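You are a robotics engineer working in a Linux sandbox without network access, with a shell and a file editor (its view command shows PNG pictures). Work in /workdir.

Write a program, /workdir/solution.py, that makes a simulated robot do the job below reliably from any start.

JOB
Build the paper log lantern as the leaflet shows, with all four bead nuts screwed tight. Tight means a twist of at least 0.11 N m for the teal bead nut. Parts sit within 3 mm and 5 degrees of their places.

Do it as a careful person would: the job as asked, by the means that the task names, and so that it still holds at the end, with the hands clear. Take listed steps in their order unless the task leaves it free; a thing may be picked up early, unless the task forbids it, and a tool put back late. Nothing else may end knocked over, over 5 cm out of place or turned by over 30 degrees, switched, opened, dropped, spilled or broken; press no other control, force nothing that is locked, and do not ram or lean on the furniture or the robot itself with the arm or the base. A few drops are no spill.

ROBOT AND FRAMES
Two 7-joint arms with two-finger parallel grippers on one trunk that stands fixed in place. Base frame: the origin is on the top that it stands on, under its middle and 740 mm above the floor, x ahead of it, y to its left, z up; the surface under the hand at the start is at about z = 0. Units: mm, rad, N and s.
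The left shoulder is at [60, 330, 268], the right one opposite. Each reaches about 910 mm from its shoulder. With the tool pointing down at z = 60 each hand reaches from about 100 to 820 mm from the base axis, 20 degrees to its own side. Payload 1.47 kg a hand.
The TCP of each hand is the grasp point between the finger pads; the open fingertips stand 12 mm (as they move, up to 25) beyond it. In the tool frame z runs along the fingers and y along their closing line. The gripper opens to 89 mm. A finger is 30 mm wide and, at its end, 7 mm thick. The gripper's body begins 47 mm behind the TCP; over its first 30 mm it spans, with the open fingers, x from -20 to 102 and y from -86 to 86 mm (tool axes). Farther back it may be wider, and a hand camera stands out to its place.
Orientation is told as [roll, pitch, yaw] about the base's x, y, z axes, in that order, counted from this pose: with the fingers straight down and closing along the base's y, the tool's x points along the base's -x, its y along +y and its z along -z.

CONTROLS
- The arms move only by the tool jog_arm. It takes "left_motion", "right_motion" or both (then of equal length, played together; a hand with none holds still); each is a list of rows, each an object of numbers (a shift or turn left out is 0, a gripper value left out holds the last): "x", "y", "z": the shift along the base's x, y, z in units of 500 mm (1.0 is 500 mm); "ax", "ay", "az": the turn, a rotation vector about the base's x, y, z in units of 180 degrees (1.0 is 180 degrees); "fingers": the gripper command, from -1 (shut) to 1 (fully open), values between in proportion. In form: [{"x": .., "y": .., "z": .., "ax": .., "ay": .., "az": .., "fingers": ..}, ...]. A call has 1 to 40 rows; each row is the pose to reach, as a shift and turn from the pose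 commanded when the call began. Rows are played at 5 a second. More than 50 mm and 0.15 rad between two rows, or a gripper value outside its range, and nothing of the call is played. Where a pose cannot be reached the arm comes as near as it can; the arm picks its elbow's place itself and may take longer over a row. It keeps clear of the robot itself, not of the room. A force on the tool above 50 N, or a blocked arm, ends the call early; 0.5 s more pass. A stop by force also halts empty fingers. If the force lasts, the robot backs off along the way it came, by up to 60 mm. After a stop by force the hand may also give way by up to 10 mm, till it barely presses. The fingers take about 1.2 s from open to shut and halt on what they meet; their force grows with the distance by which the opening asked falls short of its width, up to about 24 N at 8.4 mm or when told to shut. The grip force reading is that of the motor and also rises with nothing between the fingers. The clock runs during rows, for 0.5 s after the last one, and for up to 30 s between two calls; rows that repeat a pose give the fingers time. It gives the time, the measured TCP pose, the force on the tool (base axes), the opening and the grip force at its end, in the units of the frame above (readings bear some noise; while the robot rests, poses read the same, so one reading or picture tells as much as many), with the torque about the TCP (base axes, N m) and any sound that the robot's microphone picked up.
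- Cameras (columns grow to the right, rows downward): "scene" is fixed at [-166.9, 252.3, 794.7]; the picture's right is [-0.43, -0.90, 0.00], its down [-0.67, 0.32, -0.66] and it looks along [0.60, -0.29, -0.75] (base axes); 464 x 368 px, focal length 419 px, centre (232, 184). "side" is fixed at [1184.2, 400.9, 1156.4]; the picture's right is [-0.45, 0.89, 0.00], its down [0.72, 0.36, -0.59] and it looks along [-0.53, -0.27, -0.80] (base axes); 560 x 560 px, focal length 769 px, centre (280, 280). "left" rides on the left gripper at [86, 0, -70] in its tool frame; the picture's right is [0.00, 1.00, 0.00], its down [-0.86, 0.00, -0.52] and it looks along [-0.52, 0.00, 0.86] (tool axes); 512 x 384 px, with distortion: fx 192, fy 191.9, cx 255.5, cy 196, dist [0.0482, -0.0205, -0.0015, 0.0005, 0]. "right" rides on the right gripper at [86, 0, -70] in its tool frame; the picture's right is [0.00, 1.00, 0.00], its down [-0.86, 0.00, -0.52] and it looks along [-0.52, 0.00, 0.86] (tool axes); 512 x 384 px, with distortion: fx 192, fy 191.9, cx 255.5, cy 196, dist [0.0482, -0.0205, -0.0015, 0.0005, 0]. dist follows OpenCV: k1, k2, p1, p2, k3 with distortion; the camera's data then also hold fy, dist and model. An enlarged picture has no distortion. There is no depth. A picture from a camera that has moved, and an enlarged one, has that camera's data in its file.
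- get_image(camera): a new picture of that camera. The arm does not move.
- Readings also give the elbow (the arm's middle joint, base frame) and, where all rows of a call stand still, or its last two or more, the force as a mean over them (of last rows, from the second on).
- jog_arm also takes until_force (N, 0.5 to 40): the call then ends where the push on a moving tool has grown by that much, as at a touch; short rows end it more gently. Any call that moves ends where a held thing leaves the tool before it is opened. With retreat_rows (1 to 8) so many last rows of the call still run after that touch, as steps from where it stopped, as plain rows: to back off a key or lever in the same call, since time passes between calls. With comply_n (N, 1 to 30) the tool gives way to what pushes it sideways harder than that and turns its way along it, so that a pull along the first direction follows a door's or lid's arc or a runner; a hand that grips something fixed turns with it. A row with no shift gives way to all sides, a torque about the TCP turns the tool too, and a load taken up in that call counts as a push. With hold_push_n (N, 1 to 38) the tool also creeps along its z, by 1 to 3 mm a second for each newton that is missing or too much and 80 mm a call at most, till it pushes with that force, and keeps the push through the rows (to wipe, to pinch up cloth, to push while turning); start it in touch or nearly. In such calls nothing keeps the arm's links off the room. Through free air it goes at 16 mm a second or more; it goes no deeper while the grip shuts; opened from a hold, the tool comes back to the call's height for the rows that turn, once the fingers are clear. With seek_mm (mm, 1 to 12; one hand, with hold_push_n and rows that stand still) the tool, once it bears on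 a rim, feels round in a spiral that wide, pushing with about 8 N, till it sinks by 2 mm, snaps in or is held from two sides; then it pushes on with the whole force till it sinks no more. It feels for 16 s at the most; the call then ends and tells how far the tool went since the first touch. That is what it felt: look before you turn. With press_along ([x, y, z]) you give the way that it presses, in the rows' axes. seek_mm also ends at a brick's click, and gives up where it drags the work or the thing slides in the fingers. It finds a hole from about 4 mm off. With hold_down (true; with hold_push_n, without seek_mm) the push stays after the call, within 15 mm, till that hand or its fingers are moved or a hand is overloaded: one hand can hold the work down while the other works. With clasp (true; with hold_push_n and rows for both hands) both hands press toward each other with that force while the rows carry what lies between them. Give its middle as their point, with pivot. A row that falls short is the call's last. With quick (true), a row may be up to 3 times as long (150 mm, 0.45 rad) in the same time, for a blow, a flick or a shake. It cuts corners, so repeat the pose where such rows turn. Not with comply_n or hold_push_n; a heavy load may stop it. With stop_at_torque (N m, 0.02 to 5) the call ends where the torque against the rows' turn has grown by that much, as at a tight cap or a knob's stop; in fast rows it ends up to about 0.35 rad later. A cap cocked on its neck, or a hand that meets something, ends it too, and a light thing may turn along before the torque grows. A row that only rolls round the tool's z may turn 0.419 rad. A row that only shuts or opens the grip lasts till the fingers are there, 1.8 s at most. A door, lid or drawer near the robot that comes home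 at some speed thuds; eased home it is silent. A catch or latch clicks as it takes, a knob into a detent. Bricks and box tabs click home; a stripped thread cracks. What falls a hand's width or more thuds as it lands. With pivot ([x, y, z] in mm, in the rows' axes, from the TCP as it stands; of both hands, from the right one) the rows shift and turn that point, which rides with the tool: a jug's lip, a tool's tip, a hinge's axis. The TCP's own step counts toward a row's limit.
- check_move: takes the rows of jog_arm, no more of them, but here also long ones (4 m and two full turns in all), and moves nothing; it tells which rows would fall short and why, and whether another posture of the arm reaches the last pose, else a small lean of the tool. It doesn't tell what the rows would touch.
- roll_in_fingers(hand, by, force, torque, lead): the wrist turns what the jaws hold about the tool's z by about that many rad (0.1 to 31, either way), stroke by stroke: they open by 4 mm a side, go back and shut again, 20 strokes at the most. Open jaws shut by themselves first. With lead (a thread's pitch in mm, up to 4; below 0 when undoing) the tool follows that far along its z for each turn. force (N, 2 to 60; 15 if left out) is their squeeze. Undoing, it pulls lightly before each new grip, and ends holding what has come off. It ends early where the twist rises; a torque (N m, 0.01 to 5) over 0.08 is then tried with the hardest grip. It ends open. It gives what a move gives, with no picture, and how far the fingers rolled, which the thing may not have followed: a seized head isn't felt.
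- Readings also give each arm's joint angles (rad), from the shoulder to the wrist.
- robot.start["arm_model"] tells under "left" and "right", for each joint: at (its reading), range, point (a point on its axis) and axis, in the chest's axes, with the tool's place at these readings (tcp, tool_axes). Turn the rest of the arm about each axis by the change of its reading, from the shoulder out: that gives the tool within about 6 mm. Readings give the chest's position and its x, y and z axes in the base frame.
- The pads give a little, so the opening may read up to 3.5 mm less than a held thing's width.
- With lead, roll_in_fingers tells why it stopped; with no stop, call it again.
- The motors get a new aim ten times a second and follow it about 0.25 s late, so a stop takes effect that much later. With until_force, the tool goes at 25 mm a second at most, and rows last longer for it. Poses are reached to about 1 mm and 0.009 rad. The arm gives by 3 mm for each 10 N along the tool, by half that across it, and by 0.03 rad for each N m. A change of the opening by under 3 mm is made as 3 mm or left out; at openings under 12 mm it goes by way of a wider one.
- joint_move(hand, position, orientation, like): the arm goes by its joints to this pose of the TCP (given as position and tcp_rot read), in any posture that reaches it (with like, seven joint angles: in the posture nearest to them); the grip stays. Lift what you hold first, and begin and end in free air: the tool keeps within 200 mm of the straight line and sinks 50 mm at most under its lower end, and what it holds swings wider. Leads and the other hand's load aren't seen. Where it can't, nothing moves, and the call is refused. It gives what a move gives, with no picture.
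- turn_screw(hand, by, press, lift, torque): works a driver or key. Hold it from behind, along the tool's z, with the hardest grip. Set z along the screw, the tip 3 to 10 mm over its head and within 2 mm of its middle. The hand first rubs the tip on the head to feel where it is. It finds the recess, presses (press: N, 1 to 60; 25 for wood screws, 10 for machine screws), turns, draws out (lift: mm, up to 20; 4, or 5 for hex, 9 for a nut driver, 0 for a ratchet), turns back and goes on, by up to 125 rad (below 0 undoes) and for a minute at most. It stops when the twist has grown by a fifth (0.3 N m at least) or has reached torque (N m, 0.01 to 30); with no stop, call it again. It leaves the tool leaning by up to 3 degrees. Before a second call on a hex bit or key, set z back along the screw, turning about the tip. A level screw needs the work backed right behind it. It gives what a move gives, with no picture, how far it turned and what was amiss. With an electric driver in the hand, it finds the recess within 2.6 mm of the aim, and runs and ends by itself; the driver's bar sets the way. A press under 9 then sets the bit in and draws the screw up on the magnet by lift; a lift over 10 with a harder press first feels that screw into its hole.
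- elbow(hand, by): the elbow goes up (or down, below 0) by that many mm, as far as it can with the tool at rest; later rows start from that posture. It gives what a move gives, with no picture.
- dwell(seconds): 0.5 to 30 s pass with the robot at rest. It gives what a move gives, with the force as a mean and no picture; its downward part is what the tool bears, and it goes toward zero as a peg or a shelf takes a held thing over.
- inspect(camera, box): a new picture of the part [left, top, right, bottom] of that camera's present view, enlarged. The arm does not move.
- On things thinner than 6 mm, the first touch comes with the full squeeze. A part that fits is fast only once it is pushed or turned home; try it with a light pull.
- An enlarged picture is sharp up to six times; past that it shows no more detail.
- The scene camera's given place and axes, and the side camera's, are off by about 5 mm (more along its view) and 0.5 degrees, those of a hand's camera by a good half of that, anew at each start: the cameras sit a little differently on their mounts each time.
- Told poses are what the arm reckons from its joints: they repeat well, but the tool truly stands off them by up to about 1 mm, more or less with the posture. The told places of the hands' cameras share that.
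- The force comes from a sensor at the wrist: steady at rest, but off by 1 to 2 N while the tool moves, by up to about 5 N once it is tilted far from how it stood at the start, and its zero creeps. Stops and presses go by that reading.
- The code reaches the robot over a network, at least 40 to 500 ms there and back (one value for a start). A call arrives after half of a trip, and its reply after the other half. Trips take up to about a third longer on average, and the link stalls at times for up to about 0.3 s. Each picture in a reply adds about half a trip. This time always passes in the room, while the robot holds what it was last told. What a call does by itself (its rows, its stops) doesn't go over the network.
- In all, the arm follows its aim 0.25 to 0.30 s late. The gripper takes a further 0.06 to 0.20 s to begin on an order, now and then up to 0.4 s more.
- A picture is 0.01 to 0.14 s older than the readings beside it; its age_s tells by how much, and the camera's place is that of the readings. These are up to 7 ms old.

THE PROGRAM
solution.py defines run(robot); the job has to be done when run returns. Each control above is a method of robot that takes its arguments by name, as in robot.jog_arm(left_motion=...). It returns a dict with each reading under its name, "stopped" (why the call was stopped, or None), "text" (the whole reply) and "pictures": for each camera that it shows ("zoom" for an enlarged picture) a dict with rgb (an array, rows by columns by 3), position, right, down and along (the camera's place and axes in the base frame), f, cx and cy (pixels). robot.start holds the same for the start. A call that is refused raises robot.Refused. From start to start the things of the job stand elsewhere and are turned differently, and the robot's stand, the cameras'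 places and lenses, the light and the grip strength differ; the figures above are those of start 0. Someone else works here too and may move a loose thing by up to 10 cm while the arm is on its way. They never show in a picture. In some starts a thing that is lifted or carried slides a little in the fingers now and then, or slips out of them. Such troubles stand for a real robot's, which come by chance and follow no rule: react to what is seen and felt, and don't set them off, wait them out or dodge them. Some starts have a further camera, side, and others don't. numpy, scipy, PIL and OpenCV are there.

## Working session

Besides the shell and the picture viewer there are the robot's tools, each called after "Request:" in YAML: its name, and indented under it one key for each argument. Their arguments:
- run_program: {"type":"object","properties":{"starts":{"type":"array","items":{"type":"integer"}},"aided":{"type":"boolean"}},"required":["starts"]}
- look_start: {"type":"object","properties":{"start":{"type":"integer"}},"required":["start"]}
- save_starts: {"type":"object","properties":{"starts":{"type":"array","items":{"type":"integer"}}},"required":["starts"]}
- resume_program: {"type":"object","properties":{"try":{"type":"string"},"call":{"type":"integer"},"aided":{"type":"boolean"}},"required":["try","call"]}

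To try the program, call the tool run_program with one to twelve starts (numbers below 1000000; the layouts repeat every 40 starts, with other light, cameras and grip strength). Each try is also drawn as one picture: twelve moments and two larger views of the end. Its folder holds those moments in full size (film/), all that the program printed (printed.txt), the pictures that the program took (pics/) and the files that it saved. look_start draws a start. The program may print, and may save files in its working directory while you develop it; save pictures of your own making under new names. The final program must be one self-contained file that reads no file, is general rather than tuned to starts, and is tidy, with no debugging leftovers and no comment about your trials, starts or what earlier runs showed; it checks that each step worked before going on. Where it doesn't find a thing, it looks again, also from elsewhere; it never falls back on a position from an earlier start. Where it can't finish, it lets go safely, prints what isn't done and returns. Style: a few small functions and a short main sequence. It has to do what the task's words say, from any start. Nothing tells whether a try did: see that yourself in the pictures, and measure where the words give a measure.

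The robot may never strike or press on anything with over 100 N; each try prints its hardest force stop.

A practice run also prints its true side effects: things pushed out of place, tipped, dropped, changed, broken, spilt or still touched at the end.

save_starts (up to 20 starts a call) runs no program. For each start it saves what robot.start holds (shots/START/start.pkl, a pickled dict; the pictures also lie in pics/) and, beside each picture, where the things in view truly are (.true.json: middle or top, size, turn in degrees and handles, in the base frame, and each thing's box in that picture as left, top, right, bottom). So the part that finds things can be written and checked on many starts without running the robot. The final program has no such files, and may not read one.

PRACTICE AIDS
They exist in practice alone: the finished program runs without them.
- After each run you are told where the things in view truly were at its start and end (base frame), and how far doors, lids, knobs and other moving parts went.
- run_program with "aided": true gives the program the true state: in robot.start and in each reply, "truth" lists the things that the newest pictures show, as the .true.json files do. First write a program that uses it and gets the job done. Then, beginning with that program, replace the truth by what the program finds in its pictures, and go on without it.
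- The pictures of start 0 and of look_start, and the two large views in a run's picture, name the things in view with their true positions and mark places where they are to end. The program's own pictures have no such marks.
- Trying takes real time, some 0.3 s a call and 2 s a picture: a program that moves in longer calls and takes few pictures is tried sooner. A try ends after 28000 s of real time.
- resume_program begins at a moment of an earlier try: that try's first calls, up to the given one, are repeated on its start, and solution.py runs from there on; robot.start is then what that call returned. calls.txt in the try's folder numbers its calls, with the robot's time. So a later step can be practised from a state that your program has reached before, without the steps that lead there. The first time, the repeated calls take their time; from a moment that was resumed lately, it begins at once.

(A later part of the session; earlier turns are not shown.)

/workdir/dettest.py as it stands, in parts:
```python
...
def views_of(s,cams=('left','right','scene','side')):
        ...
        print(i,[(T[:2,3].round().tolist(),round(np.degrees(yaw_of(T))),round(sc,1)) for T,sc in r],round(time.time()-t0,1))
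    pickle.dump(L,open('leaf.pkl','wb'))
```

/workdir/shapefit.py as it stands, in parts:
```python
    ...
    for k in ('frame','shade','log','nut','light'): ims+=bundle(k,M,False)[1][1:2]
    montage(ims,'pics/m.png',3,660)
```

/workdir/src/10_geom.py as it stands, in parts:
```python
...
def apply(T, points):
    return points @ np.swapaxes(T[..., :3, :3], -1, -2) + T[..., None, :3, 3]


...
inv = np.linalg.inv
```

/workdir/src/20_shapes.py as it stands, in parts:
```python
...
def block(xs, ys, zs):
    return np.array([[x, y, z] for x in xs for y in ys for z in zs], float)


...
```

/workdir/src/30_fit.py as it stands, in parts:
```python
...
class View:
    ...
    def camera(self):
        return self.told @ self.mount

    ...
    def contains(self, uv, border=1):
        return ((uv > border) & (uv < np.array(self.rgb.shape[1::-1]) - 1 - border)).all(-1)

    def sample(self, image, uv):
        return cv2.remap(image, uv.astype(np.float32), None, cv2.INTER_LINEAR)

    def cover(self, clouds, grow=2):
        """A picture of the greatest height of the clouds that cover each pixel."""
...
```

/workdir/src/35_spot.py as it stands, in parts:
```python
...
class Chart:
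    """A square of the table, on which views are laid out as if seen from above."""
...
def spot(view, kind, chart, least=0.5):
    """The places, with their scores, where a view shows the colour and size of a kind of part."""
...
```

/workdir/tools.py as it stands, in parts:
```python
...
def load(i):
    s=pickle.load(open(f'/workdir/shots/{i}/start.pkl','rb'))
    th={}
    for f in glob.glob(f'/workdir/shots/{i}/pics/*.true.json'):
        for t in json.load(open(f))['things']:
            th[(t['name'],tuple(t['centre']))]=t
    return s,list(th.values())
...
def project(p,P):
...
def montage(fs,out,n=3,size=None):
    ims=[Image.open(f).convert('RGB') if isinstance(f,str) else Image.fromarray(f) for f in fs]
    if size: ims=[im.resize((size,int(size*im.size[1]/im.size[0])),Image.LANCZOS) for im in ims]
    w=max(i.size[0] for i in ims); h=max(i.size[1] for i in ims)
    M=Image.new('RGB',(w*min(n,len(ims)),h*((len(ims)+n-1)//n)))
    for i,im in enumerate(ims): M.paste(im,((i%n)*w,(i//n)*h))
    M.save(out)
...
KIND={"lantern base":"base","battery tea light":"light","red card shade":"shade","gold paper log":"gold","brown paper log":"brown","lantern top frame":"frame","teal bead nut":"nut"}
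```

```bash
cd /workdir && cat > dettest2.py <<'EOF'
from dettest import *
L=pickle.load(open('leaf.pkl','rb'))
good={k:[] for k in FOOTPRINTS}; bad={k:[] for k in FOOTPRINTS}; err={k:[] for k in FOOTPRINTS}
cams=('left','right','scene','side')
for i in range(int(sys.argv[1]),int(sys.argv[2])):
    s,th=load(i); t0=time.time(); vs=views_of(s); seen={j:'' for j in range(len(th))}; fp=[]
    ch=Chart((400,0),560,4)
    for c,v in zip(cams,vs):
        v.hiding.append(apply(L[i],np.vstack([block((-228,228),(-14,200),[0]),block((-228,228),(130,160),[285])])))
        for k in FOOTPRINTS:
            for T,sc in spot(v,k,ch,0.45):
                d=[np.hypot(*(T[:2,3]-t['centre'][:2])) if KIND[t['name']]==k else 999 for t in th]
                j=int(np.argmin(d))
                if d[j]<28: seen[j]+=c[0] if c!='side' else 'S'; good[k].append(sc); err[k].append((d[j],c in('left','right')))
                else: bad[k].append(sc); fp.append((c,k,T[:2,3].round().tolist(),round(float(sc),2)))
    print(i,round(time.time()-t0,1),len(th),[(KIND[th[j]['name']],th[j]['centre'][:2],x) for j,x in seen.items() if len(x.replace('S',''))<2],'FP',[f for f in fp if f[3]>.6])
for k in good: 
    e=np.array(err[k])
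    print(k,np.percentile(good[k],[5,25,50,75]).round(2),len(bad[k]),np.percentile(bad[k]+[0],[50,90,100]).round(2),np.percentile(e[e[:,1]>0,0],[50,95]).round(),np.percentile(e[e[:,1]==0,0],[50,95]).round())
EOF
python dettest2.py 0 12
```

```text
0 8.4 16 [('gold', [629.0, 29.0], 'lS'), ('gold', [686.0, 80.0], 'lS'), ('gold', [800.0, 130.0], 'lS'), ('brown', [142.0, -10.0], 'sS'), ('nut', [98.0, -123.0], 'sS')] FP [('left', 'brown', [380.0, 96.0], 0.62), ('right', 'brown', [436.0, 44.0], 0.62), ('scene', 'brown', [380.0, 96.0], 0.63), ('scene', 'brown', [440.0, 152.0], 0.61), ('side', 'shade', [348.0, -128.0], 0.86), ('side', 'brown', [488.0, 88.0], 0.63), ('side', 'brown', [432.0, 148.0], 0.61), ('side', 'brown', [308.0, -56.0], 0.61)]
1 6.9 16 [('shade', [230.0, 122.0], 's'), ('brown', [282.0, -45.0], 's'), ('gold', [180.0, 491.0], 'sS'), ('gold', [237.0, 621.0], ''), ('brown', [73.0, 91.0], 'sS')] FP [('left', 'shade', [228.0, 92.0], 0.81), ('left', 'nut', [688.0, -272.0], 0.63), ('right', 'gold', [420.0, 252.0], 0.7), ('right', 'brown', [308.0, 256.0], 0.65), ('right', 'brown', [600.0, -444.0], 0.61), ('scene', 'shade', [204.0, 160.0], 0.84), ('scene', 'gold', [396.0, 260.0], 0.67), ('scene', 'light', [-48.0, 352.0], 0.62), ('side', 'brown', [-100.0, 232.0], 0.83), ('side', 'nut', [792.0, -388.0], 0.7)]
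2 5.4 16 [('light', [30.0, -188.0], 'S'), ('gold', [158.0, -371.0], 'sS'), ('gold', [276.0, 53.0], 'sS'), ('gold', [125.0, -228.0], 'sS'), ('nut', [481.0, -574.0], '')] FP [('left', 'shade', [568.0, -500.0], 0.84), ('scene', 'brown', [332.0, -324.0], 0.61), ('scene', 'light', [152.0, 548.0], 0.77)]
3 5.4 16 [('shade', [223.0, -78.0], 'rS'), ('brown', [148.0, 127.0], 'sS'), ('nut', [134.0, -66.0], 'sS')] FP [('left', 'brown', [452.0, 84.0], 0.64), ('left', 'brown', [396.0, 28.0], 0.62), ('right', 'gold', [456.0, -140.0], 0.64), ('right', 'brown', [452.0, -32.0], 0.63), ('scene', 'shade', [184.0, -84.0], 0.86), ('scene', 'shade', [240.0, -52.0], 0.83), ('scene', 'brown', [496.0, 36.0], 0.62), ('scene', 'brown', [440.0, 92.0], 0.62), ('side', 'brown', [452.0, 88.0], 0.66), ('side', 'brown', [392.0, 28.0], 0.63)]
4 5.5 16 [('brown', [110.0, -127.0], 'sS')] FP [('left', 'brown', [384.0, 28.0], 0.62), ('left', 'brown', [436.0, 88.0], 0.61), ('right', 'gold', [480.0, -132.0], 0.67), ('right', 'brown', [380.0, 28.0], 0.62), ('right', 'brown', [436.0, -28.0], 0.62), ('scene', 'brown', [456.0, 88.0], 0.64), ('scene', 'brown', [512.0, 32.0], 0.63), ('side', 'shade', [264.0, -104.0], 0.85), ('side', 'brown', [-100.0, 404.0], 0.71), ('side', 'brown', [200.0, 404.0], 0.65), ('side', 'brown', [424.0, 92.0], 0.63), ('side', 'brown', [480.0, 32.0], 0.61), ('side', 'light', [932.0, -452.0], 0.64)]
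5 5.6 16 [('shade', [277.0, -61.0], 's'), ('brown', [62.0, 208.0], ''), ('brown', [111.0, 110.0], 's'), ('brown', [156.0, -42.0], 's'), ('nut', [230.0, -10.0], 's'), ('nut', [60.0, -64.0], 's')] FP [('left', 'brown', [328.0, 256.0], 0.61), ('right', 'brown', [352.0, 176.0], 0.62), ('scene', 'light', [-140.0, -308.0], 0.67), ('side', 'light', [140.0, -548.0], 0.85)]
6 5.5 16 [('shade', [160.0, -265.0], 'sS'), ('brown', [123.0, 134.0], 'sS')] FP [('side', 'brown', [448.0, 4.0], 0.63), ('side', 'brown', [420.0, 76.0], 0.61)]
7 5.5 16 [('base', [234.0, 389.0], 'S'), ('brown', [224.0, 182.0], 'sS'), ('gold', [481.0, 579.0], ''), ('brown', [192.0, 141.0], 'sS'), ('brown', [72.0, 182.0], 'sS'), ('nut', [103.0, -3.0], 'sSS')] FP [('left', 'brown', [288.0, 372.0], 0.65), ('side', 'base', [212.0, 172.0], 0.76), ('side', 'shade', [304.0, 28.0], 0.85), ('side', 'shade', [244.0, -100.0], 0.64)]
8 5.8 16 [('shade', [557.0, -455.0], 'rS')] FP [('left', 'shade', [576.0, -480.0], 0.86), ('left', 'shade', [848.0, 532.0], 0.69), ('left', 'shade', [536.0, -420.0], 0.61), ('left', 'brown', [272.0, -96.0], 0.65), ('left', 'brown', [216.0, -152.0], 0.63), ('left', 'brown', [328.0, -152.0], 0.62), ('left', 'brown', [272.0, -208.0], 0.62), ('right', 'gold', [404.0, 76.0], 0.61), ('right', 'brown', [256.0, -444.0], 0.63), ('right', 'brown', [272.0, -208.0], 0.61), ('scene', 'shade', [572.0, -528.0], 0.85), ('scene', 'shade', [544.0, -428.0], 0.84), ('scene', 'brown', [272.0, -100.0], 0.62), ('side', 'brown', [216.0, -144.0], 0.64), ('side', 'brown', [272.0, -200.0], 0.61)]
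9 5.4 16 [('shade', [122.0, -53.0], 'S'), ('brown', [196.0, 137.0], 'sS'), ('brown', [247.0, -82.0], ''), ('brown', [41.0, 155.0], 's')] FP [('left', 'brown', [220.0, 116.0], 0.63), ('left', 'brown', [284.0, 308.0], 0.62), ('right', 'gold', [456.0, 424.0], 0.64), ('scene', 'shade', [104.0, -80.0], 0.86), ('scene', 'light', [-148.0, -320.0], 0.61)]
10 5.0 16 [('shade', [112.0, -49.0], 's'), ('brown', [170.0, 122.0], 's')] FP [('left', 'brown', [316.0, -48.0], 0.65), ('right', 'gold', [436.0, -184.0], 0.68), ('right', 'brown', [312.0, -56.0], 0.63), ('scene', 'shade', [68.0, -68.0], 0.82), ('side', 'shade', [128.0, -76.0], 0.82), ('side', 'brown', [320.0, -52.0], 0.67), ('side', 'brown', [204.0, 104.0], 0.66)]
11 4.7 16 [('gold', [70.0, 152.0], 'S'), ('brown', [178.0, -455.0], 's'), ('nut', [140.0, 197.0], 'sS')] FP [('left', 'gold', [380.0, -112.0], 0.61), ('left', 'light', [696.0, 548.0], 0.67), ('right', 'brown', [280.0, -124.0], 0.62), ('scene', 'shade', [432.0, -204.0], 0.85), ('scene', 'gold', [372.0, -76.0], 0.62), ('scene', 'brown', [280.0, -116.0], 0.61), ('side', 'brown', [168.0, -116.0], 0.64), ('side', 'brown', [224.0, -60.0], 0.63), ('side', 'light', [-148.0, -88.0], 0.69)]
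base [0.63 0.84 0.88 0.92] 5 [0.46 0.66 0.76] [ 4. 10.] [ 7. 16.]
frame [0.67 0.79 0.84 0.88] 0 [0. 0. 0.] [ 4. 11.] [ 9. 19.]
shade [0.56 0.74 0.85 0.85] 25 [0.82 0.86 0.86] [12. 26.] [21. 27.]
gold [0.77 0.87 0.91 0.94] 49 [0.54 0.64 0.7 ] [ 5. 12.] [ 7. 17.]
brown [0.68 0.9  0.93 0.96] 180 [0.58 0.63 0.83] [ 4. 19.] [ 9. 21.]
light [0.74 0.81 0.83 0.84] 45 [0.51 0.66 0.85] [ 5. 14.] [10. 21.]
nut [0.75 0.88 0.92 0.95] 26 [0.51 0.6  0.7 ] [ 4. 10.] [ 7. 21.]
```

```bash
cd /workdir && cat > leafview.py <<'EOF'
from dettest import *
L=pickle.load(open('leaf.pkl','rb'))
ims=[]; P=[]
for i in range(40):
    s,th=load(i); I=inv(L[i])
    for t in th: P.append(apply(I,np.array([t['centre']]))[0,:2])
    print(i,apply(I,np.array([[60,330,0],[60,-330,0.]]))[:,:2].round().tolist(),end='; ')
    if i in(0,1,2,3,5,8,30,29,38,23,33,11):
        X,Y=np.meshgrid(np.arange(-900,900,4.),np.arange(450,-900,-4.)); W=apply(L[i],np.stack([X,Y,0*X],-1).reshape(-1,3)).reshape(X.shape+(3,))
        st=[]
        for v in views_of(s):
            uv=v.project(W); ok=v.contains(uv)&(v.sample(v.cover(v.hiding),uv)<=-99)&((W-v.camera[:3,3])@v.camera[:3,2]>20)
            st.append(np.where(ok[...,None],v.sample(v.rgb,uv),np.nan))
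        im=np.nan_to_num(np.nanmean(st,0)).astype(np.uint8).copy()
        for x in range(-800,801,200): cv2.line(im,((x+900)//4,0),((x+900)//4,400),(255,0,0) if x==0 else (0,0,255),1)
        for y in range(-800,401,200): cv2.line(im,(0,(450-y)//4),(450,(450-y)//4),(255,0,0) if y==0 else (0,0,255),1)
        cv2.putText(im,str(i),(5,15),0,.5,(255,255,0)); ims.append(im)
P=np.array(P); print(P.min(0),P.max(0)); print([p.round().tolist() for p in P if p[1]>-30])
montage(ims,'pics/m.png',4)
EOF
python leafview.py 2>/dev/null
```

```text
0 [[406.0, -598.0], [406.0, 62.0]]; 1 [[-126.0, -462.0], [534.0, -462.0]]; 2 [[-585.0, -45.0], [-119.0, -512.0]]; 3 [[358.0, -574.0], [358.0, 86.0]]; 4 [[316.0, -588.0], [373.0, 70.0]]; 5 [[164.0, -511.0], [588.0, -5.0]]; 6 [[470.0, -582.0], [470.0, 78.0]]; 7 [[113.0, -506.0], [580.0, -40.0]]; 8 [[-446.0, -502.0], [214.0, -502.0]]; 9 [[61.0, -531.0], [567.0, -106.0]]; 10 [[382.0, -590.0], [382.0, 70.0]]; 11 [[-422.0, -454.0], [238.0, -454.0]]; 12 [[350.0, -606.0], [350.0, 54.0]]; 13 [[382.0, -606.0], [382.0, 54.0]]; 14 [[406.0, -590.0], [406.0, 70.0]]; 15 [[390.0, -598.0], [390.0, 62.0]]; 16 [[328.0, -629.0], [386.0, 28.0]]; 17 [[350.0, -598.0], [350.0, 62.0]]; 18 [[170.0, -495.0], [636.0, -28.0]]; 19 [[398.0, -574.0], [398.0, 86.0]]; 20 [[374.0, -590.0], [374.0, 70.0]]; 21 [[79.0, -552.0], [546.0, -85.0]]; 22 [[430.0, -590.0], [430.0, 70.0]]; 23 [[-136.0, -476.0], [521.0, -533.0]]; 24 [[390.0, -590.0], [390.0, 70.0]]; 25 [[390.0, -590.0], [390.0, 70.0]]; 26 [[-110.0, -478.0], [550.0, -478.0]]; 27 [[374.0, -590.0], [374.0, 70.0]]; 28 [[438.0, -590.0], [438.0, 70.0]]; 29 [[462.0, -606.0], [462.0, 54.0]]; 30 [[318.0, -566.0], [318.0, 94.0]]; 31 [[-382.0, -494.0], [278.0, -494.0]]; 32 [[422.0, -590.0], [422.0, 70.0]]; 33 [[164.0, -501.0], [631.0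, -34.0]]; 34 [[390.0, -598.0], [390.0, 62.0]]; 35 [[390.0, -590.0], [390.0, 70.0]]; 36 [[406.0, -590.0], [406.0, 70.0]]; 37 [[-174.0, -494.0], [486.0, -494.0]]; 38 [[-540.0, -34.0], [-74.0, -501.0]]; 39 [[366.0, -590.0], [366.0, 70.0]]; [-450.        -503.5655824] [454.6696603  13.       ]
[[370.0, 13.0], [272.0, -14.0], [339.0, -5.0]]
```

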